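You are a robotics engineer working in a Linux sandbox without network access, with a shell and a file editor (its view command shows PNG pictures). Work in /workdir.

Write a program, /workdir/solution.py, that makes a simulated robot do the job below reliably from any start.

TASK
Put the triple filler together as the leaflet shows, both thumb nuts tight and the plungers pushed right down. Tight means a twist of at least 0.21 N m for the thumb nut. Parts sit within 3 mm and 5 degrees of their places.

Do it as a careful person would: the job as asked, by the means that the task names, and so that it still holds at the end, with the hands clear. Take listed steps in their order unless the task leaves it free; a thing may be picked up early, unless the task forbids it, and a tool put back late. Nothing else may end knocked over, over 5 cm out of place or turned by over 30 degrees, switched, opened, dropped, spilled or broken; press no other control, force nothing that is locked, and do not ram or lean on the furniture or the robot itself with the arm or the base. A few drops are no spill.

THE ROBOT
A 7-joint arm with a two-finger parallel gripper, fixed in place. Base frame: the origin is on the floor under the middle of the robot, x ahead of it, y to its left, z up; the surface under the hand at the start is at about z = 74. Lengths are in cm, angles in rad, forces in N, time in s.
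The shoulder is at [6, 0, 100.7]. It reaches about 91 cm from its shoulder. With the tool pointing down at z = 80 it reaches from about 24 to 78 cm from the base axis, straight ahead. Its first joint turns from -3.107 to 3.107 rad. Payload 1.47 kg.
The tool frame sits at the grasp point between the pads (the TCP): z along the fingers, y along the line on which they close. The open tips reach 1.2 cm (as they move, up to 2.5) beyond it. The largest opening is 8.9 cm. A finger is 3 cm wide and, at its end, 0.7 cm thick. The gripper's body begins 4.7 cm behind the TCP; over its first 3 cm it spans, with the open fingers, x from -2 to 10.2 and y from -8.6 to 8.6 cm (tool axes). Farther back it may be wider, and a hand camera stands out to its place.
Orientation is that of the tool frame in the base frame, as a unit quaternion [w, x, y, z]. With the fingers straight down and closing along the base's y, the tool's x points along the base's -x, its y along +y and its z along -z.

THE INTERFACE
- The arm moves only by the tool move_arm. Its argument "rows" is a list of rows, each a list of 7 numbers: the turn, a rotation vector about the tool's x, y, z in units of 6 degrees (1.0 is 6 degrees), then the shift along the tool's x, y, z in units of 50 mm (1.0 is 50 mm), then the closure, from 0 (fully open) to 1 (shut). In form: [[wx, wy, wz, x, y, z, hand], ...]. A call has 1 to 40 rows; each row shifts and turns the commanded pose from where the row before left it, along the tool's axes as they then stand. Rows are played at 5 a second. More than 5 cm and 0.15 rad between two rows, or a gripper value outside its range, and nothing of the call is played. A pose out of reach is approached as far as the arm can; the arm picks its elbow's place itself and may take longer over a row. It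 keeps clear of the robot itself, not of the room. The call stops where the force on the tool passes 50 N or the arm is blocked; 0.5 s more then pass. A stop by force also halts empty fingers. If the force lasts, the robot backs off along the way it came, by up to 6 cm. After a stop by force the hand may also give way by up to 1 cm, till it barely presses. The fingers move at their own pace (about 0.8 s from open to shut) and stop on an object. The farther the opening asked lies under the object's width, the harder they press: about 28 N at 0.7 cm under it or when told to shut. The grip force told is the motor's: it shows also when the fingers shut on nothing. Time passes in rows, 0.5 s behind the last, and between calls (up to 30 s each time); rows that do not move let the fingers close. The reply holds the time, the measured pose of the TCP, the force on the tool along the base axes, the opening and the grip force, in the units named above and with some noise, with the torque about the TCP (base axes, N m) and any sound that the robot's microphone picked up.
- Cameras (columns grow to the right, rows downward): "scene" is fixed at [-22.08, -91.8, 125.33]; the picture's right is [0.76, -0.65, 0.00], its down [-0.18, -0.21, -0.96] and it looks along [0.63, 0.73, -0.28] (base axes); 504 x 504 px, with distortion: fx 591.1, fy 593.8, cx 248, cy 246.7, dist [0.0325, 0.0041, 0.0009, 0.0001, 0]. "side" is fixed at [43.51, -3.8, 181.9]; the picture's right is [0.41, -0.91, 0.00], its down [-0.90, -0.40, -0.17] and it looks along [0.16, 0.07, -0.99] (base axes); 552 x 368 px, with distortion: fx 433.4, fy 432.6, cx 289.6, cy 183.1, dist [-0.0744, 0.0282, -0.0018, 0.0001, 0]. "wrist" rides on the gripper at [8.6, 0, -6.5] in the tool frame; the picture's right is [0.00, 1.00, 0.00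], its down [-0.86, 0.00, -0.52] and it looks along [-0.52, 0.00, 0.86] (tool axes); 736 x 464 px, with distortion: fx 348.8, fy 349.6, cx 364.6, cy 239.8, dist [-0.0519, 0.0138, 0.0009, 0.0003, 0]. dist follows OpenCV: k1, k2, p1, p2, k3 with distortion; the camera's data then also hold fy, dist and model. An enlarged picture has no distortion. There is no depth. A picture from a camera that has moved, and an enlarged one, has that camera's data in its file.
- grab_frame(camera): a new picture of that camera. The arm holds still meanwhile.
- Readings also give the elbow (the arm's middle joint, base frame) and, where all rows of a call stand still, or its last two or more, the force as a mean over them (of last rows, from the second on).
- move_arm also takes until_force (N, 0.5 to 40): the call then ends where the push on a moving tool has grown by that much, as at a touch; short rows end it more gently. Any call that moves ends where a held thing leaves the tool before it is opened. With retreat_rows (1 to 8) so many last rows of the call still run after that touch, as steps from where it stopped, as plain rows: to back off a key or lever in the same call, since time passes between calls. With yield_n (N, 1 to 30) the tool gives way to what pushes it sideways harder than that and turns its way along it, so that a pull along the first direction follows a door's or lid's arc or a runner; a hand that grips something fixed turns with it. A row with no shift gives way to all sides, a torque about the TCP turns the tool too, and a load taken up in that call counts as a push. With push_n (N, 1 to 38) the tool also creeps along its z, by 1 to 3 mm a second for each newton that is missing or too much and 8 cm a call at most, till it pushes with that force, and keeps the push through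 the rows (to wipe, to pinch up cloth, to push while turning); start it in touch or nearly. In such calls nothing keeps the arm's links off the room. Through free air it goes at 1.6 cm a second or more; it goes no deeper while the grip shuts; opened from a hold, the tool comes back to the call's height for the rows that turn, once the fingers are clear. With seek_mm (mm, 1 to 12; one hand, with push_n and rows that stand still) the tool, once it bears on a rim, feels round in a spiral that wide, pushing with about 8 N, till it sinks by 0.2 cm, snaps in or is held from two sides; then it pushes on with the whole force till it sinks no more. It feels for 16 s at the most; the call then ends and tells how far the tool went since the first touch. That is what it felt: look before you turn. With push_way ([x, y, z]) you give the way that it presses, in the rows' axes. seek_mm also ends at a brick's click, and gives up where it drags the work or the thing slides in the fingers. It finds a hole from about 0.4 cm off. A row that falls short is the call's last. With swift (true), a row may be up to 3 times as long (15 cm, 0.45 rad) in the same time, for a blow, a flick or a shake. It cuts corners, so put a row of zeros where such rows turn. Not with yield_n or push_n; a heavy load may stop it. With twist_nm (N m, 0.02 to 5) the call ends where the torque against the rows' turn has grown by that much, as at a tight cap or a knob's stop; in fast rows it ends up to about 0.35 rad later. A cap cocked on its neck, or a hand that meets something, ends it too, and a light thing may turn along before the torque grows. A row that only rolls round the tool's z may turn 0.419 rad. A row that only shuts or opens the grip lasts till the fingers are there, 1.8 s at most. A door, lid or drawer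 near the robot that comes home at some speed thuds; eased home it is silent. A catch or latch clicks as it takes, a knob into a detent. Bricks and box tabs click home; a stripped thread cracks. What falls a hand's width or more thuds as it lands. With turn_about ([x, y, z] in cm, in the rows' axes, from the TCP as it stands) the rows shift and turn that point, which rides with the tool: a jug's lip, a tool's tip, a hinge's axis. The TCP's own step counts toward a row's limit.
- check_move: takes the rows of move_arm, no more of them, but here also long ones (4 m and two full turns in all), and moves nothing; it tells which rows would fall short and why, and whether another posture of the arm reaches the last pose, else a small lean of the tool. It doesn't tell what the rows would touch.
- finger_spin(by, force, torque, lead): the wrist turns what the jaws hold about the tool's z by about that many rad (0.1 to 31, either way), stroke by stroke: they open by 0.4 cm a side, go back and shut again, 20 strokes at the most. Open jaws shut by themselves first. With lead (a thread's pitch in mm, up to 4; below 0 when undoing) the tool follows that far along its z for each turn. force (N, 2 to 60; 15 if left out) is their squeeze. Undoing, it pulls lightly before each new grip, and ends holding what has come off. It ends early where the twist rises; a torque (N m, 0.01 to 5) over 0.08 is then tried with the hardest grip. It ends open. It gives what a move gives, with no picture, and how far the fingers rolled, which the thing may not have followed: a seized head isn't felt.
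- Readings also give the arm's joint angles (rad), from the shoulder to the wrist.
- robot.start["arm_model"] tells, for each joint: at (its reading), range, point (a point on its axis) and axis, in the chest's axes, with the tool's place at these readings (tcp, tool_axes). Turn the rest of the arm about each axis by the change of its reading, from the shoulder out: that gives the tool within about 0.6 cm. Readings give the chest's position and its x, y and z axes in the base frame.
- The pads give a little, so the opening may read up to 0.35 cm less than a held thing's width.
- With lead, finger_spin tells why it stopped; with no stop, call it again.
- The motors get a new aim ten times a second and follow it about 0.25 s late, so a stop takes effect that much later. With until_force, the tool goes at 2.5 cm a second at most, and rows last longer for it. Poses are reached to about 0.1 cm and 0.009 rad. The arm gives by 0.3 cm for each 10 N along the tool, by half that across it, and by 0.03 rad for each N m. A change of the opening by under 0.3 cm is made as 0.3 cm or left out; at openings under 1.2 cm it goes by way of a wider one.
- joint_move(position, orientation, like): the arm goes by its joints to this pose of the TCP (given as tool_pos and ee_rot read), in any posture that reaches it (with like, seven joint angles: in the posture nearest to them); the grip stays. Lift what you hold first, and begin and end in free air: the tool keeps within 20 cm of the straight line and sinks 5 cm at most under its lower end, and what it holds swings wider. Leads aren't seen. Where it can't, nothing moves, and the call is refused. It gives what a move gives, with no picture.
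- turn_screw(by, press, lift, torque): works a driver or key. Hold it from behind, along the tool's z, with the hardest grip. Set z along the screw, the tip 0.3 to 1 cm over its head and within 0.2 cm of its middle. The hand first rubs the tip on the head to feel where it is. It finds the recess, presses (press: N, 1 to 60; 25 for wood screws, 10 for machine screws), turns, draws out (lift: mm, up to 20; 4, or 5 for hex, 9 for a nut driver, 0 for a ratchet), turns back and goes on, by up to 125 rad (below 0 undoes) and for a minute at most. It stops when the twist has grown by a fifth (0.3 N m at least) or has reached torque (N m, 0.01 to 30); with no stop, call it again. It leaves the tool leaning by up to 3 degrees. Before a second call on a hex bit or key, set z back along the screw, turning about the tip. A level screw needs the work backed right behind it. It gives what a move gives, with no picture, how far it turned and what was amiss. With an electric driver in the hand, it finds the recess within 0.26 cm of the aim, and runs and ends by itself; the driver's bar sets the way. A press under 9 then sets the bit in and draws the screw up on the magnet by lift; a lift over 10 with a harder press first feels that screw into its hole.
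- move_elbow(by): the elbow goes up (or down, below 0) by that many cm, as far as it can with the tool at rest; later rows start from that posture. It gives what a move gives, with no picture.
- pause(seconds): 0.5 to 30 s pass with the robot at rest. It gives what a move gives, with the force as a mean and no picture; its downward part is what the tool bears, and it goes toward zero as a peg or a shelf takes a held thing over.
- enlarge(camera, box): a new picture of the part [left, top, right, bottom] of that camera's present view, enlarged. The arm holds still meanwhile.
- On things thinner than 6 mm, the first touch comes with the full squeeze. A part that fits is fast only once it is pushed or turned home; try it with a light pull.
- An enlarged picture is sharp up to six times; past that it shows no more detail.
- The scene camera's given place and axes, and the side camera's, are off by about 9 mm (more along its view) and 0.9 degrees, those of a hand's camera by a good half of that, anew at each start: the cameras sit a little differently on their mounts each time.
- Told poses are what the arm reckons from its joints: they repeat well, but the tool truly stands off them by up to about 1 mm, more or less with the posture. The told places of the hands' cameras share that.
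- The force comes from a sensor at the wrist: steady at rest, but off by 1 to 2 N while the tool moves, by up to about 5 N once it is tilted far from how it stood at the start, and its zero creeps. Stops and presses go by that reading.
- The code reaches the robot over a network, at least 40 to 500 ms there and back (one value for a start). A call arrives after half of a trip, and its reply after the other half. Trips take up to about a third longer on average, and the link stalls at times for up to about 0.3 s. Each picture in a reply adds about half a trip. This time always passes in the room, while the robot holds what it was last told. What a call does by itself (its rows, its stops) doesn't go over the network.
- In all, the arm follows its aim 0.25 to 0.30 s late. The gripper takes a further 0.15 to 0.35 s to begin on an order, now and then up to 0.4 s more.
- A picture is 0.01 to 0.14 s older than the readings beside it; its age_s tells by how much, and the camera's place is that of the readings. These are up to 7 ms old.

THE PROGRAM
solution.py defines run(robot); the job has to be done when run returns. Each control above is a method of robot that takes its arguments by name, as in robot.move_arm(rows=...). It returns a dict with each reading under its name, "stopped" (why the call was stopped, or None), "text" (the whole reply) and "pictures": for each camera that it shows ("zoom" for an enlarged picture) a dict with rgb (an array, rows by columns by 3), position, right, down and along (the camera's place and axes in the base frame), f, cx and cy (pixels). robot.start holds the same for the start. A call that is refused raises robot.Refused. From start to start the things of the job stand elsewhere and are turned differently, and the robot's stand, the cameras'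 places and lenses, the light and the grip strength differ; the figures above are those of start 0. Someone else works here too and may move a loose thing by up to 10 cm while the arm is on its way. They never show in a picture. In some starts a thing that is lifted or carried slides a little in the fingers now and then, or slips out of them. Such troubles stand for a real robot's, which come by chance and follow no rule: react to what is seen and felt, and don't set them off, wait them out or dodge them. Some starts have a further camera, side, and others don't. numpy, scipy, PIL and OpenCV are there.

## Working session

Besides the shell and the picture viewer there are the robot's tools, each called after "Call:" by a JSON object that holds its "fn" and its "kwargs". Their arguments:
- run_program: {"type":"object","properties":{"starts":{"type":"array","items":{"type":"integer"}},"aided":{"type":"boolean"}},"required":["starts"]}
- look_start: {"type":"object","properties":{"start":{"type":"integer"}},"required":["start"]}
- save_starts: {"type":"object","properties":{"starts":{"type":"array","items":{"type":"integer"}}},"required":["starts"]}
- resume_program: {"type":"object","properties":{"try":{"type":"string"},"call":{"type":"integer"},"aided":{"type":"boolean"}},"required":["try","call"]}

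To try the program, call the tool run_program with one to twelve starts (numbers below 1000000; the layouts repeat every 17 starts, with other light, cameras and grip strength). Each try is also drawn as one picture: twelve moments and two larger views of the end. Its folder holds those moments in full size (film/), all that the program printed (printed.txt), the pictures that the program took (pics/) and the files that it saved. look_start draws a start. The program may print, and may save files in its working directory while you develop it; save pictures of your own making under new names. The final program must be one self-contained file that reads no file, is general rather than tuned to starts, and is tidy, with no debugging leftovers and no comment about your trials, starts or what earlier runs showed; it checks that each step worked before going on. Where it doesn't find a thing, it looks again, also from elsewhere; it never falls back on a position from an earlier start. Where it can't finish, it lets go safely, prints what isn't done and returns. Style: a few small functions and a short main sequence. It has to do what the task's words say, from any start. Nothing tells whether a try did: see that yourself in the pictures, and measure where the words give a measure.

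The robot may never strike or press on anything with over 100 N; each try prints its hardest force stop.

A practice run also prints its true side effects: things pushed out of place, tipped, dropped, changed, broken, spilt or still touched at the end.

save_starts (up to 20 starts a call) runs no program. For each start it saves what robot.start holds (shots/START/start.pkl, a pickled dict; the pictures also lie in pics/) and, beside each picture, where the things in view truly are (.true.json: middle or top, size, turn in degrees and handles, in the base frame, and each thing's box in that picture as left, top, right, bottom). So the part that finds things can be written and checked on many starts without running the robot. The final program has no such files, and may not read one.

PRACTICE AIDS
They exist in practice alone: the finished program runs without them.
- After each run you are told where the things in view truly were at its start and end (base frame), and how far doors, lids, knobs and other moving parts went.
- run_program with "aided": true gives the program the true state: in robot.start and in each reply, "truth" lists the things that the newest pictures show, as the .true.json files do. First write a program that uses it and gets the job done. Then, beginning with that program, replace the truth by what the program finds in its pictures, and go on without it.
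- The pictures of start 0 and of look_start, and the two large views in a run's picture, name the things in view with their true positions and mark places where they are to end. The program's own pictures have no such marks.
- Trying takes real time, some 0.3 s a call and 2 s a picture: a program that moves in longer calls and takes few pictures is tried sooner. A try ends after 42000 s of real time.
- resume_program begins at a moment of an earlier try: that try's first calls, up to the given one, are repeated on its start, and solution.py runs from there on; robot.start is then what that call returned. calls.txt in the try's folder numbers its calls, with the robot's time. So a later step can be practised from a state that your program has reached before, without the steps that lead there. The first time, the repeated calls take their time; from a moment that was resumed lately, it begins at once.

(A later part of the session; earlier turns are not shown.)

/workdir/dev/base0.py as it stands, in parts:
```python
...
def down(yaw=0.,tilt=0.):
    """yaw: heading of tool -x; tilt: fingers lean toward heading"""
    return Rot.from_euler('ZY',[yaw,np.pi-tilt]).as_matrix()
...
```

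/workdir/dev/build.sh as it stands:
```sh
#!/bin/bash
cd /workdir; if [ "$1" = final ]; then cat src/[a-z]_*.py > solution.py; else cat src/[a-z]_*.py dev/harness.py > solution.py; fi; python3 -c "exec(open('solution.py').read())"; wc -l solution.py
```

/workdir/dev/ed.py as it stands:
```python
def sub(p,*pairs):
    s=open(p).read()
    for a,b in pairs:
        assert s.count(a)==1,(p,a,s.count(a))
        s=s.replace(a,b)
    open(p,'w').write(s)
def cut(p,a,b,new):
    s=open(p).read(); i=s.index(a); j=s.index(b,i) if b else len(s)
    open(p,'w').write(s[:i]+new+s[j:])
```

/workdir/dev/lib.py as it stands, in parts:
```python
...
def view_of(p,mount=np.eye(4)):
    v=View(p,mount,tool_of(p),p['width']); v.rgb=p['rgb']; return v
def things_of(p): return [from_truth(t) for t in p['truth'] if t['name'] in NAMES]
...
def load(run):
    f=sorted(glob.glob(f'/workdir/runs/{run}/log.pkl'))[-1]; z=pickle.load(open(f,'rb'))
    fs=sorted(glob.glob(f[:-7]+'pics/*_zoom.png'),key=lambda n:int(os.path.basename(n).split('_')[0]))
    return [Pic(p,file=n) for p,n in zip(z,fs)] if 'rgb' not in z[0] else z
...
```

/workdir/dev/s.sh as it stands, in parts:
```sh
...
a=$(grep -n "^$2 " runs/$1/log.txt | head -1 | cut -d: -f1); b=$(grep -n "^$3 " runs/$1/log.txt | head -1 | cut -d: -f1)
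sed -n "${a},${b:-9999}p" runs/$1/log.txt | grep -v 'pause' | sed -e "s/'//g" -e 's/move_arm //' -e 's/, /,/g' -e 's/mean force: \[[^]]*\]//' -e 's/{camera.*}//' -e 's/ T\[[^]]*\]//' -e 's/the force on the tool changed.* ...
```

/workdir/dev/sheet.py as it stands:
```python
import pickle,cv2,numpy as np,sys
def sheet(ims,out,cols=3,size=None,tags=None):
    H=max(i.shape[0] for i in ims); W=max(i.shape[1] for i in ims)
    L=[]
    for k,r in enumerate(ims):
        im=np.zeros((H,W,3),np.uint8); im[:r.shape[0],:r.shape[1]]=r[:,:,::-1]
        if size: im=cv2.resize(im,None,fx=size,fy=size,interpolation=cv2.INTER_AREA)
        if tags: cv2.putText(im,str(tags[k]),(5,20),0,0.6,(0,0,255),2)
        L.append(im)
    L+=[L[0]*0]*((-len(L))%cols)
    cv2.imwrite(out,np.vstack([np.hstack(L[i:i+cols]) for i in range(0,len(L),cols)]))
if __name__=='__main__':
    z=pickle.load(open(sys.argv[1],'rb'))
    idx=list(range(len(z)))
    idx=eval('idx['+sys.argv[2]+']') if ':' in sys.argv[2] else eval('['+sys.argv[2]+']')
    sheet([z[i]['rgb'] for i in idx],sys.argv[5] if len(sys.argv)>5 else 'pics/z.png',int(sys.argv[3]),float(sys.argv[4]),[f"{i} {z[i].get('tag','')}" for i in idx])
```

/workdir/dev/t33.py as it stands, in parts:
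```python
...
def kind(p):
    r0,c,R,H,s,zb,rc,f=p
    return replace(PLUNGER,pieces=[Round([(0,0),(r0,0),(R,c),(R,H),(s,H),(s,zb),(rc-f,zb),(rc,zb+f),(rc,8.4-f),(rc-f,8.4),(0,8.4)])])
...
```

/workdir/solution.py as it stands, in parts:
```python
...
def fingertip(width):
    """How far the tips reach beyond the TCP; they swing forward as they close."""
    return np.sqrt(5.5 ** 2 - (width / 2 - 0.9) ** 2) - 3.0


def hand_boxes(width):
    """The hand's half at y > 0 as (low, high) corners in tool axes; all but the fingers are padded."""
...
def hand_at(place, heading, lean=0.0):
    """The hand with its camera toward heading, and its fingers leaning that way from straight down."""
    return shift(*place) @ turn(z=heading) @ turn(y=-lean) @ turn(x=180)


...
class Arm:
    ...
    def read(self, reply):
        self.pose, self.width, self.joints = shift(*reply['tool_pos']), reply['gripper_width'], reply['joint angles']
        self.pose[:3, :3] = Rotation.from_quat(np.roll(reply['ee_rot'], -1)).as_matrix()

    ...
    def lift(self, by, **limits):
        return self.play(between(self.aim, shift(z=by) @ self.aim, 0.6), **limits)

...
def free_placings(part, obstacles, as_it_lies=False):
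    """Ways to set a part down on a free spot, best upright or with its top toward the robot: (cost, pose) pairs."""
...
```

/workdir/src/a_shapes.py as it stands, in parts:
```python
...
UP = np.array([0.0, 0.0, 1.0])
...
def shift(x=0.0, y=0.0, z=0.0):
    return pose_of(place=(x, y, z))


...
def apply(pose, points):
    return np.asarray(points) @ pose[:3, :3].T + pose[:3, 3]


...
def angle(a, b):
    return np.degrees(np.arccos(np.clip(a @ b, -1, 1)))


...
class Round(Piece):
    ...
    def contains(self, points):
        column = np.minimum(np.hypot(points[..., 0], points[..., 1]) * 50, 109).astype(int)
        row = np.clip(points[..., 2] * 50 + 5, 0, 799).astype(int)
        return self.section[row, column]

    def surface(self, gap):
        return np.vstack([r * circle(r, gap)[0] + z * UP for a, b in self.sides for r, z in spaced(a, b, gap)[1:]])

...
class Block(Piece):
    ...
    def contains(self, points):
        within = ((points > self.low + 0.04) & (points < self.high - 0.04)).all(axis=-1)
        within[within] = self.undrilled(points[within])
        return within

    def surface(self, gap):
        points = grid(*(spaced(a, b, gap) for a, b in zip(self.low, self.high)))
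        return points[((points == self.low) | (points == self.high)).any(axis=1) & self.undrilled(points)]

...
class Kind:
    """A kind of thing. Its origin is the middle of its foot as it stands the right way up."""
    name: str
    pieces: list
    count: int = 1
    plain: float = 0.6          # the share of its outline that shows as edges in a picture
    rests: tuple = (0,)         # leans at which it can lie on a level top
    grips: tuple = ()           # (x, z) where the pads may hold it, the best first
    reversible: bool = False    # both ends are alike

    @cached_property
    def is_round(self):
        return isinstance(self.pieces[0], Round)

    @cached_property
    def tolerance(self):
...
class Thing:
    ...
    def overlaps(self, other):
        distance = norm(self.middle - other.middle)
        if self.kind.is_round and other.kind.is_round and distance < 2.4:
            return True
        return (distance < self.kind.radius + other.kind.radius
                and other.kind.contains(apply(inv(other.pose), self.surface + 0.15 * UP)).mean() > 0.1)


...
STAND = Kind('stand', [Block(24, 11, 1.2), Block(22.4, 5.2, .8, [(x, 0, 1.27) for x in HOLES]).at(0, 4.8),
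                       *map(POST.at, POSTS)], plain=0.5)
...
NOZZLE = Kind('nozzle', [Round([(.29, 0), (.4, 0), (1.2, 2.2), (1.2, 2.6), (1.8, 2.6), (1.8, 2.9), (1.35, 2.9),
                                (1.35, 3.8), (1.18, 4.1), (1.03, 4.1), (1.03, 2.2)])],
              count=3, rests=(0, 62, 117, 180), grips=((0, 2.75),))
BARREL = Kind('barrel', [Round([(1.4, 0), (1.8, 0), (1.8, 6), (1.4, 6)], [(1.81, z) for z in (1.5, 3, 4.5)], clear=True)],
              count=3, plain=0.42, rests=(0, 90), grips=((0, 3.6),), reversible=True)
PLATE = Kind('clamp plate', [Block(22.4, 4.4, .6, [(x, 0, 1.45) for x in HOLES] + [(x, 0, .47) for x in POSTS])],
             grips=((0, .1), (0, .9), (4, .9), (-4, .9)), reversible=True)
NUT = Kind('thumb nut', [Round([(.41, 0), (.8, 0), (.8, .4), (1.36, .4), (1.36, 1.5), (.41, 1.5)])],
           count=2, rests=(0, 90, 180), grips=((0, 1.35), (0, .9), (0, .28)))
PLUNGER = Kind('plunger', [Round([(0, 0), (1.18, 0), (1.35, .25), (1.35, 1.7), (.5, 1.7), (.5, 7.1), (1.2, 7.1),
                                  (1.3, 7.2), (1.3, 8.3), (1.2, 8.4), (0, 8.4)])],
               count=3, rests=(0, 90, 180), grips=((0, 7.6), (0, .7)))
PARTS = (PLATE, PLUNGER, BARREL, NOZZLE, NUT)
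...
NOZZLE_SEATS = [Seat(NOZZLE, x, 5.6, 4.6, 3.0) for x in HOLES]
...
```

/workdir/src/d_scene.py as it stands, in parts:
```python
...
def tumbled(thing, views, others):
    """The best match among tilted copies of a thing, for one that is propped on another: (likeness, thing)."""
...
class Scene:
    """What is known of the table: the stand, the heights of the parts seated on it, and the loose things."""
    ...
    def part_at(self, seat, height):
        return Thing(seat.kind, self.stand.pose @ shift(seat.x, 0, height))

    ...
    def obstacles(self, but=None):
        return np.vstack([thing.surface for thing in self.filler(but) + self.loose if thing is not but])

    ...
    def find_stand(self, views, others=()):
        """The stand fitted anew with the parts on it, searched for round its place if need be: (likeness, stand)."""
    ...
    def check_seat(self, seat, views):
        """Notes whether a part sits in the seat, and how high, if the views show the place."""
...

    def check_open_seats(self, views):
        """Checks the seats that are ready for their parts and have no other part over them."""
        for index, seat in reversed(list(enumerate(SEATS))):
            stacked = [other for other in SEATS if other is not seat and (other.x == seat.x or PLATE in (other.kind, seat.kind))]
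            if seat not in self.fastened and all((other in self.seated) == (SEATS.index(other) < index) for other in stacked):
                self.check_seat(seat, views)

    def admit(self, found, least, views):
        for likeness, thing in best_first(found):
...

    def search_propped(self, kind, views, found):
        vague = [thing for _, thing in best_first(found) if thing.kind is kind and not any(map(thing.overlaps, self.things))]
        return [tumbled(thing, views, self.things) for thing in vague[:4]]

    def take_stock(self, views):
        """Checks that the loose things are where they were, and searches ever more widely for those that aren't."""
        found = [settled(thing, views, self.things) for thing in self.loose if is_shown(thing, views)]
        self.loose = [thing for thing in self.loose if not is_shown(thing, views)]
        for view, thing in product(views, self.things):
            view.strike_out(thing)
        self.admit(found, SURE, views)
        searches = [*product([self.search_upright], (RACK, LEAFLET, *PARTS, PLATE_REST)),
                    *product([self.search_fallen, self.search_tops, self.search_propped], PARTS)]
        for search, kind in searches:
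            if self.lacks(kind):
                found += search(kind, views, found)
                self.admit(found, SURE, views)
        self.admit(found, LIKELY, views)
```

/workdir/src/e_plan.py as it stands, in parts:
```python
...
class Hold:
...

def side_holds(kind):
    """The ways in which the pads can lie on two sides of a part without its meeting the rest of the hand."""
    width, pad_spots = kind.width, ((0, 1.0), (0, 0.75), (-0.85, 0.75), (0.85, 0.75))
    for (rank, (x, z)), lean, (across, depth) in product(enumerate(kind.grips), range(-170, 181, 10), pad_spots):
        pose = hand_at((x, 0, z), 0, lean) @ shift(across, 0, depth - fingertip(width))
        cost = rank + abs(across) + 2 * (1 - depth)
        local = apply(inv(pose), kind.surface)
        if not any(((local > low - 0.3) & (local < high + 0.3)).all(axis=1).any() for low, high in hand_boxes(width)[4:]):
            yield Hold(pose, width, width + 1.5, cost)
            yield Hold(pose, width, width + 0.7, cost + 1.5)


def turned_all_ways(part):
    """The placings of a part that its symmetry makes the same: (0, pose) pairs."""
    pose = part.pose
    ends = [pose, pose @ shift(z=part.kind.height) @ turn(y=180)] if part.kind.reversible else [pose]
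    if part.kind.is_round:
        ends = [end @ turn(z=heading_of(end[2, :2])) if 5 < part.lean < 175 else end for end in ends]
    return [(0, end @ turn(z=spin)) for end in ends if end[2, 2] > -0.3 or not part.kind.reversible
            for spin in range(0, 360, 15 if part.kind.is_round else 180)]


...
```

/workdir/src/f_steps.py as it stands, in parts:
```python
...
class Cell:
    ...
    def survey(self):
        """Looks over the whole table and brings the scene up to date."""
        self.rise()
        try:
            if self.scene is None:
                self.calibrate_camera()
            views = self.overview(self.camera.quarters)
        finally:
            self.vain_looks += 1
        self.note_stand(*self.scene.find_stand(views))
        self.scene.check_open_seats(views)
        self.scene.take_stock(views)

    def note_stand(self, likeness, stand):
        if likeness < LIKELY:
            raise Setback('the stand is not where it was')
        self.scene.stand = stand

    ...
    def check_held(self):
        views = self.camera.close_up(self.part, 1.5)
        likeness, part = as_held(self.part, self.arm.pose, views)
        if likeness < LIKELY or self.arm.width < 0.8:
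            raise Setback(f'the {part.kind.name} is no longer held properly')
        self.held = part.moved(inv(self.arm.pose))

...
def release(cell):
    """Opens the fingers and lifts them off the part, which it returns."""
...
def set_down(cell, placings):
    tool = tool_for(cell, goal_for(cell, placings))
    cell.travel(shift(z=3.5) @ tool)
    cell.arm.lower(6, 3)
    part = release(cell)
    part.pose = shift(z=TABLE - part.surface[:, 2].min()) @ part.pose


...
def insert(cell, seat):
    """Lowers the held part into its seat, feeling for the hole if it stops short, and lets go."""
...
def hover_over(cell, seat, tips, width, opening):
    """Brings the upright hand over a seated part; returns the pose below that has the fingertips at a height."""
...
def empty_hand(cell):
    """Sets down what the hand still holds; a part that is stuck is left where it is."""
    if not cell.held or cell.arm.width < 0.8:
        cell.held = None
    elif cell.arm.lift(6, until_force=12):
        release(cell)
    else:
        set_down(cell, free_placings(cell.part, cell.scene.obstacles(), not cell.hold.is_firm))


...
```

```bash
cd /workdir && sed -n 113,127p runs/034_start110/calls.txt | tr '\n' ';'; echo; n=$(grep -n ">>> pick  barrel" runs/035_start110/log.txt | head -1| cut -d: -f1); sed -n "$n,$((n+22))p" runs/035_start110/log.txt | grep -v "pause\|enlarge" | cut -c1-170; grep -c "touched something" runs/0[23]*/log.txt | grep -v ":0"
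```

```text
113 221.0 s move_arm;114 222.7 s move_arm;115 223.8 s pause;116 223.8 s enlarge;117 239.6 s move_arm;118 242.6 s move_arm;119 246.1 s move_arm;120 249.1 s move_arm;121 263.9 s move_arm;122 264.7 s move_arm;123 266.3 s move_arm;124 267.4 s move_arm;125 269.4 s move_arm;126 272.4 s move_arm;127 274.3 s joint_move;
# >>> pick  barrel[55.44, -29.0, 77.0] l0.0 h0.0 hold(c0.0 l0) [55.4, -29.0, 79.0, -0.0, 0.0, 0.6]
107 move_arm {'rows': 1} t204.5 p[54.57, -4.42, 86.59] F[0.1, 0.2, 0.0] T[-0.04, 0.02, 0.01] w5.13 g0.0 mean force: [0.1, 0.08, 0.02]
108 move_arm {'rows': 11} t207.3 p[54.65, -4.47, 101.01] F[0.2, 0.1, 0.1] T[-0.03, 0.04, 0.01] w5.13 g0.0 
109 joint_move {} t209.1 p[55.4, -29.02, 100.93] F[0.0, -0.1, 0.2] T[-0.01, 0.0, 0.01] w5.13 g0.1 
110 move_arm {'rows': 13, 'until_force': 6.0} t216.8 p[55.46, -29.0, 83.49] F[-0.1, 0.1, 0.2] T[-0.03, -0.03, 0.0] w5.13 g0.1 
# look_again  barrel[55.44, -29.0, 77.0] l0.0 h0.0 -> barrel[55.41, -29.01, 77.0] l0.0 h0.0 fits 1.17 1.18 1.17 1.18
113 move_arm {'rows': 1} t218.8 p[55.47, -29.0, 83.5] F[-0.1, 0.1, 0.0] T[-0.03, -0.01, 0.0] w5.13 g0.1 
114 move_arm {'rows': 12, 'until_force': 6.0} t222.0 p[55.44, -29.07, 78.98] F[0.0, 0.2, 0.1] T[-0.04, 0.0, 0.0] w5.13 g0.0 
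115 move_arm {'rows': 1} t223.8 p[55.45, -29.06, 79.0] F[-0.2, 0.0, 0.1] T[-0.03, -0.02, 0.0] w3.57 g25.0 mean force: [-0.18, 0.13, 0.07]
# >>> insert  seat(barrel -5)
118 move_arm {'rows': 25, 'until_force': 6.0} t240.6 p[53.93, -14.35, 87.25] F[-0.1, 0.0, -0.2] T[-0.02, -0.02, 0.01] w3.51 g24.5 
# find_stand    -> 1.19 stand[54.3, -9.28, 81.05] l0.0 h85.0 fits 1.19
# as_held barrel[53.88, -14.31, 85.29] l0.2 h-3.3 [53.9, -14.4, 87.3, -0.2, 0.1, -32.9]  -> 1.26 barrel[53.87, -14.34, 84.81] l0.1 h98.6 fits 0.68 0.66 0.77 0.73 0.94
123 move_arm {'rows': 1, 'until_force': 6.0} t244.0 p[53.95, -14.29, 87.79] F[0.0, 0.0, -0.4] T[-0.03, 0.0, 0.01] w3.51 g25.2 
124 move_arm {'rows': 7, 'until_force': 5} t246.0 p[53.95, -14.29, 85.36] F[-1.0, 0.1, 3.4] T[0.05, 0.03, 0.02] w3.51 g24.9 
runs/026_start38/log.txt:3
runs/026_start43/log.txt:1
runs/026_start44/log.txt:1
runs/026_start46/log.txt:1
runs/027_start46/log.txt:1
runs/027_start48/log.txt:14
runs/027_start50/log.txt:1
runs/033_start58/log.txt:1
```

```bash
cd /workdir/dev && cat > t54.py <<'E'
import glob,re,collections
S=collections.defaultdict(lambda:collections.defaultdict(list))
for f in sorted(glob.glob('/workdir/runs/0*/log.txt')):
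    run=f.split('/')[-2]
    if int(run[:3])<19: continue
    L=int(run.split('start')[1])%17; cur=None
    for line in open(f):
        m=re.match(r'# >>> insert  seat\((.{6})',line)
        if m: cur=m[1]; s=''
        elif cur:
            if "'until_force': 5}" in line: s+='L'
            elif 'seek_mm' in line: s+='s'
            elif 'push_n' in line: s+='p'
            elif line.startswith('# check_seat'):
                S[cur][L].append(s+('!' if 'None' in line else '')); cur=None
            elif line.startswith('# !!! insert'):
                if s: S[cur][L].append(s+'X')
                cur=None
for k in S:
    print(k,collections.Counter(x for L in S[k] for x in S[k][L]))
print({L:' '.join(v) for L,v in sorted(S[' plate'].items())})
E
python3 t54.py; grep -h -A14 ">>> insert  seat( plate" ../runs/0[23]*/log.txt | grep find_stand | awk '{print $4}' | sort -n | tr '\n' ' '
```

```text
nozzle Counter({'L': 126})
barrel Counter({'L': 118, 'LpsX': 6, 'LpsLpsX': 3, 'Lp': 1})
 plate Counter({'L': 21, 'Lp': 8, 'Lps': 7, 'LpsLp': 1})
mb nut Counter({'L': 44, 'Lp': 17, 'Lps': 12})
lunger Counter({'L': 86, 'Lps': 8, 'Lp': 7, 'Lp!': 1, 'LpsL': 1, 'LpsLpsLpsX': 1})
{0: 'L', 1: 'Lp L Lps', 2: 'Lp', 3: 'LpsLp Lps L', 4: 'L Lp Lps', 5: 'L Lps L', 6: 'Lp L', 7: 'Lp Lps', 8: 'L Lp L L', 9: 'L L', 10: 'Lps', 11: 'L L L', 12: 'L', 13: 'Lp L', 14: 'Lp L', 15: 'L L', 16: 'L Lps'}
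0.64 0.74 0.76 0.76 0.78 0.82 0.85 0.85 0.86 0.88 0.89 0.89 0.91 0.92 0.92 0.93 0.93 0.93 0.93 0.94 0.95 0.96 0.96 0.97 0.98 0.99 0.99 1.01 1.03 1.03 1.04 1.04 1.05 1.06 1.09 1.09 1.10 
```

```bash
cd /workdir && python3 - <<'E'
import sys; sys.path.insert(0,'dev')
from ed import *
sub('src/d_scene.py',('''    def search_propped(self''','''    def search_seats(self, kind, views, _):
        empty = [seat for seat in self.open_seats() if seat.kind is kind and seat not in self.seated]
        return [tumbled(self.part_at(seat, seat.home), views, self.things) for seat in empty]

    def search_propped(self'''),
('''self.search_tops, self.search_propped]''','''self.search_tops, self.search_seats, self.search_propped]'''),
('''    def check_open_seats(self, views):
        """Checks the seats that are ready for their parts and have no other part over them."""
''','''    def open_seats(self):
        """The seats that are ready for their parts and have no other part over them, from the top down."""
'''),
('''                self.check_seat(seat, views)

    def admit''','''                yield seat

    def admit'''))
sub('src/f_steps.py',('''        self.note_stand(*self.scene.find_stand(views))
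        self.scene.check_open_seats(views)
''','''        self.note_stand(*self.scene.find_stand(views, self.scene.loose))
        for seat in self.scene.open_seats():
            self.scene.check_seat(seat, views)
'''),
('''    if not cell.held or cell.arm.width < 0.8:
        cell.held = None
    elif cell.arm.lift(6, until_force=12):
        release(cell)
    else:
        set_down(cell, free_placings(cell.part, cell.scene.obstacles(), not cell.hold.is_firm))
''','''    if cell.held and cell.arm.width > 0.8 and cell.arm.lift(6, until_force=12):
        release(cell)
    if cell.held and cell.arm.width > 0.8:
        with suppress(Setback):
            cell.check_held()
        set_down(cell, free_placings(cell.part, cell.scene.obstacles(), not cell.hold.is_firm))
    cell.held = None
'''))
E
grep -n "check_open_seats" dev/*.py | cut -c1-80; dev/build.sh; echo "STEPS=dict(list(STEPS.items())[:2])" >> solution.py
```

```text
dev/t27.py:10:sc=Scene(st); sc.find_stand(V); mem('stand'); sc.check_open_seats(
dev/t35.py:5:    t0=time.time(); sc=Scene(st); sc.stand=sc.find_stand(V)[1]; sc.
1644 solution.py
```

Call:
{"fn": "resume_program", "kwargs": {"try": "034_start107", "call": 227, "aided": true}}

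```text
start 107: the program ran to its end; ended at 1290 s after 305 calls; force stops 0; side effects: none; picture: runs/036_start107/film.png
truly, at the start (base frame, cm): filler stand middle [52.4, -7.6, 81.1], turned 104.0 degrees; filler nozzle middle [75.5, 10.7, 76.0], turned 25.0 degrees; filler barrel middle [79.2, -25.4, 77.0], turned -177.0 degrees; filler plunger middle [70.3, 26.5, 78.2], turned 82.0 degrees; filler nozzle middle [81.9, 25.1, 76.0], turned -155.0 degrees; filler barrel middle [52.1, -40.9, 77.0], turned -64.0 degrees; filler plunger middle [58.6, 24.0, 78.8], turned -102.0 degrees; filler nozzle middle [64.3, -1.1, 76.0], turned -174.0 degrees; filler barrel middle [53.3, -26.0, 77.0], turned 152.0 degrees; filler plunger middle [59.9, 10.0, 78.2], turned 64.0 degrees; clamp plate middle [65.9, -28.2, 75.9], turned -87.0 degrees; thumb nut middle [79.6, -10.3, 74.7], turned -90.0 degrees; thumb nut middle [76.0, -15.1, 74.7], turned 71.0 degrees; filler rack middle [55.1, 24.7, 75.7], turned -102.0 degrees; plate rest middle [65.9, -28.2, 74.8], turned -87.0 degrees
truly, at the end (base frame, cm): filler stand middle [52.6, -7.4, 81.1], turned 104.0 degrees; filler nozzle middle [52.6, -7.5, 79.0], turned -9.0 degrees; filler barrel middle [79.2, -25.4, 77.0], turned -177.0 degrees; filler plunger middle [70.3, 26.5, 78.2], turned 82.0 degrees; filler nozzle middle [51.1, -1.7, 79.0], turned 5.0 degrees; filler barrel middle [52.1, -40.9, 77.0], turned -64.0 degrees; filler plunger middle [58.6, 24.0, 78.8], turned -102.0 degrees; filler nozzle middle [53.8, -12.2, 79.0], turned 157.0 degrees; filler barrel middle [53.3, -26.0, 77.0], turned 152.0 degrees; filler plunger middle [59.9, 10.0, 78.2], turned 64.0 degrees; clamp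 plate middle [65.9, -28.2, 75.9], turned -87.0 degrees; thumb nut middle [79.6, -10.3, 74.7], turned -90.0 degrees; thumb nut middle [76.0, -15.1, 74.7], turned 71.0 degrees; filler rack middle [55.1, 24.7, 75.7], turned -102.0 degrees
Setback: no nozzle was found that the hand can take
Setback: no nozzle was found that the hand can take
Setback: no nozzle was found that the hand can take
Setback: no nozzle was found that the hand can take
Setback: no nozzle was found that the hand can take
Setback: no nozzle was found that the hand can take
Setback: no nozzle was found that the hand can take
Setback: no nozzle was found that the hand can take
Setback: no nozzle was found that the hand can take
Setback: no nozzle was found that the hand can take
Setback: no nozzle was found that the hand can take
Setback: no nozzle was found that the hand can take
Setback: no nozzle was found that the hand can take
Setback: no nozzle was found that the hand can take
Setback: no nozzle was found that the hand can take
Not done: hanging the nozzles in the stand
cpu 709 s, 186 pics, 284 MB
```

```bash
cd /workdir && export OMP_NUM_THREADS=1 OPENBLAS_NUM_THREADS=1; grep "^# " runs/036_start107/log.txt | head -8 | cut -c1-420; cd dev; cat > t55.py <<'E'
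from lib import *
z=load('036_start107'); print(len(z),z[6]['n'])
V=[view_of(p,p['mount']) for p in z[6:18]]
for t in z[10]['truth']+z[16]['truth']:
    if 'nozzle' in t['name']: print(t)
th=things_of(z[3]); st=[t for t in th if t.kind is STAND][0]; sc=Scene(st); sc.stand=sc.find_stand(V)[1]
for seat in sc.open_seats(): sc.check_seat(seat,V)
print(sc.seated.values())
seat=[s for s in NOZZLE_SEATS if s not in sc.seated][0]
l,t=tumbled(sc.part_at(seat,seat.home),V,sc.things); print(l,t.middle,t.lean,[t.overlaps(o) for o in sc.things], STAND.contains(apply(inv(sc.stand.pose),t.surface+.15*UP)).mean())
E
python3 t55.py
```

```text
# find_stand    -> 0.95 stand[52.57, -7.43, 81.05] l0.0 h104.2 fits 1.07 0.84 0.93 0.95 0.95
# check_seat  seat(nozzle 5)  ->  None foot 3.19 off 0.22 lean 0.2 fits 0.28
# check_seat  seat(nozzle 0)  ->  3.0 foot 3.03 off 0.02 lean 0.3 fits 0.90
# check_seat  seat(nozzle -5)  ->  3.0 foot 3.02 off 0.07 lean 0.3 fits 0.90
# take_stock   ->  rack 55,25,0.0 l0 q0.99; flet 92,-2,0.1 l29 q1.33; late 66,-28,1.6 l0 q0.98; nger 59,24,0.4 l0 q1.15; nger 70,26,0.0 l0 q0.97; nger 60,10,0.0 l0 q0.94; rrel 53,-26,0.0 l0 q1.02; rrel 52,-41,0.0 l0 q0.89; rrel 79,-25,0.0 l0 q0.80;  nut 80,-10,0.0 l0 q1.11;  nut 76,-15,0.0 l0 q1.09; rest 66,-28,0.0 l0 q1.00; zzle 51,-2,3.2 l0 q0.90 LACKS 
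# find_stand    -> 1.08 stand[52.56, -7.4, 81.05] l0.0 h104.2 fits 1.08
# check_seat  seat(barrel 0)  ->  None foot 5.96 off 0.02 lean 0.2 fits 0.42
# check_seat  seat(barrel -5)  ->  None foot 5.94 off 0.02 lean 0.3 fits 0.43
186 23
{'name': 'filler nozzle', 'centre': [52.6, -7.5, 79.0], 'size': [3.6, 3.6, 4.1], 'yaw': -9.0, 'tilt': 0, 'foot_top_z': [77.0, 81.1]}
{'name': 'filler nozzle', 'centre': [51.1, -1.7, 79.0], 'size': [3.6, 3.6, 4.1], 'yaw': 5.0, 'tilt': 0, 'foot_top_z': [77.0, 81.1]}
{'name': 'filler nozzle', 'centre': [53.8, -12.2, 79.0], 'size': [3.6, 3.6, 4.1], 'yaw': 157.0, 'tilt': 0, 'foot_top_z': [77.0, 81.1]}
{'name': 'filler nozzle', 'centre': [52.6, -7.5, 79.0], 'size': [3.6, 3.6, 4.1], 'yaw': -9.0, 'tilt': 0, 'foot_top_z': [77.0, 81.1]}
{'name': 'filler nozzle', 'centre': [51.1, -1.7, 79.0], 'size': [3.6, 3.6, 4.1], 'yaw': 5.0, 'tilt': 0, 'foot_top_z': [77.0, 81.1]}
{'name': 'filler nozzle', 'centre': [53.8, -12.2, 79.0], 'size': [3.6, 3.6, 4.1], 'yaw': 157.0, 'tilt': 0, 'foot_top_z': [77.0, 81.1]}
dict_values([3.0, 3.0])
0.8968033554886489 [51.05 -1.64 78.95] 1.2074182697257333e-06 [np.False_, np.False_, np.False_] 0.07772020725388601
```

```bash
cd /workdir && python3 - <<'E'
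import sys; sys.path.insert(0,'dev')
from ed import *
cut('src/e_plan.py','def side_holds','def turned_all_ways','''def side_holds(kind):
    """The ways in which the pads can lie on two sides of a part without its meeting the rest of the hand."""
    pad_spots = ((0, 1.0), (0, 0.75), (-0.85, 0.75), (0.85, 0.75))
    for (rank, (x, z, width)), lean, (across, depth) in product(enumerate(kind.grips), range(-170, 181, 10), pad_spots):
        pose = hand_at((x, 0, z), 0, lean) @ shift(across, 0, depth - fingertip(width))
        cost = rank + abs(across) + 2 * (1 - depth)
        local, boxes = apply(inv(pose), kind.surface), hand_boxes(width + 0.1)
        boxes[4:] += [[-0.3], [0.3]]
        if not any(((local > low) & (local < high)).all(axis=1).any() for low, high in boxes):
            yield Hold(pose, width, width + 1.5, cost)
            yield Hold(pose, width, width + 0.7, cost + 1.5)


''')
sub('src/a_shapes.py',('# (x, z) where the pads may hold it, the best first','# (x, z, width) where the pads may hold it, the best first'),
('grips=((0, 2.75),))','grips=((0, 2.75, 3.6), (0, 3.7, 2.7)))'),
('grips=((0, 3.6),), rev','grips=((0, 3.6, 3.6),), rev'),
('grips=((0, .1), (0, .9), (4, .9), (-4, .9))','grips=((0, .1, 4.4), (0, .9, 4.4), (4, .9, 4.4), (-4, .9, 4.4))'),
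('grips=((0, 1.35), (0, .9), (0, .28))','grips=((0, 1.35, 2.72), (0, .9, 2.72), (0, .28, 2.72))'),
('grips=((0, 7.6), (0, .7))','grips=((0, 7.6, 2.7), (0, .7, 2.7))'))
E
cd dev; export OMP_NUM_THREADS=1 OPENBLAS_NUM_THREADS=1; cat > t56.py <<'E'
from lib import *
from collections import Counter
for k in PARTS: print(k.name,k.width,Counter(round(h.width,2) for h in side_holds(k)))
print([(h.cost,round(angle(h.pose[:3,2],-UP))) for h in side_holds(NOZZLE) if h.width<3 and h.opening>4])
exec(open('/workdir/runs/036_start107/solution.py').read().split('# ---- development')[0])
for k in PARTS: print(k.name,k.width,Counter(round(h.width,2) for h in side_holds(k)))
E
python3 t56.py; grep -n "\.width" ../src/*.py | grep -v "arm.width\|self.width\|hold.width"
```

```text
clamp plate 4.4 Counter({4.4: 630})
plunger 2.6589809331329617 Counter({2.7: 444})
barrel 3.5928962223417775 Counter({3.6: 288})
nozzle 3.5928962223417775 Counter({3.6: 288, 2.7: 10})
thumb nut 2.678677088193206 Counter({2.72: 864})
[(2.35, 90), (1.5, 0), (2.35, 0), (2.35, 0), (2.35, 90)]
clamp plate 4.4 Counter({np.float64(4.4): 630})
plunger 2.6589809331329617 Counter({np.float64(2.66): 444})
barrel 3.5928962223417775 Counter({np.float64(3.59): 288})
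nozzle 3.5928962223417775 Counter({np.float64(3.59): 288})
thumb nut 2.678677088193206 Counter({np.float64(2.68): 864})
../src/f_steps.py:293:    tool = hover_over(cell, seat, seat.home + 0.65, NUT.width, NUT.width + 1.2)
```

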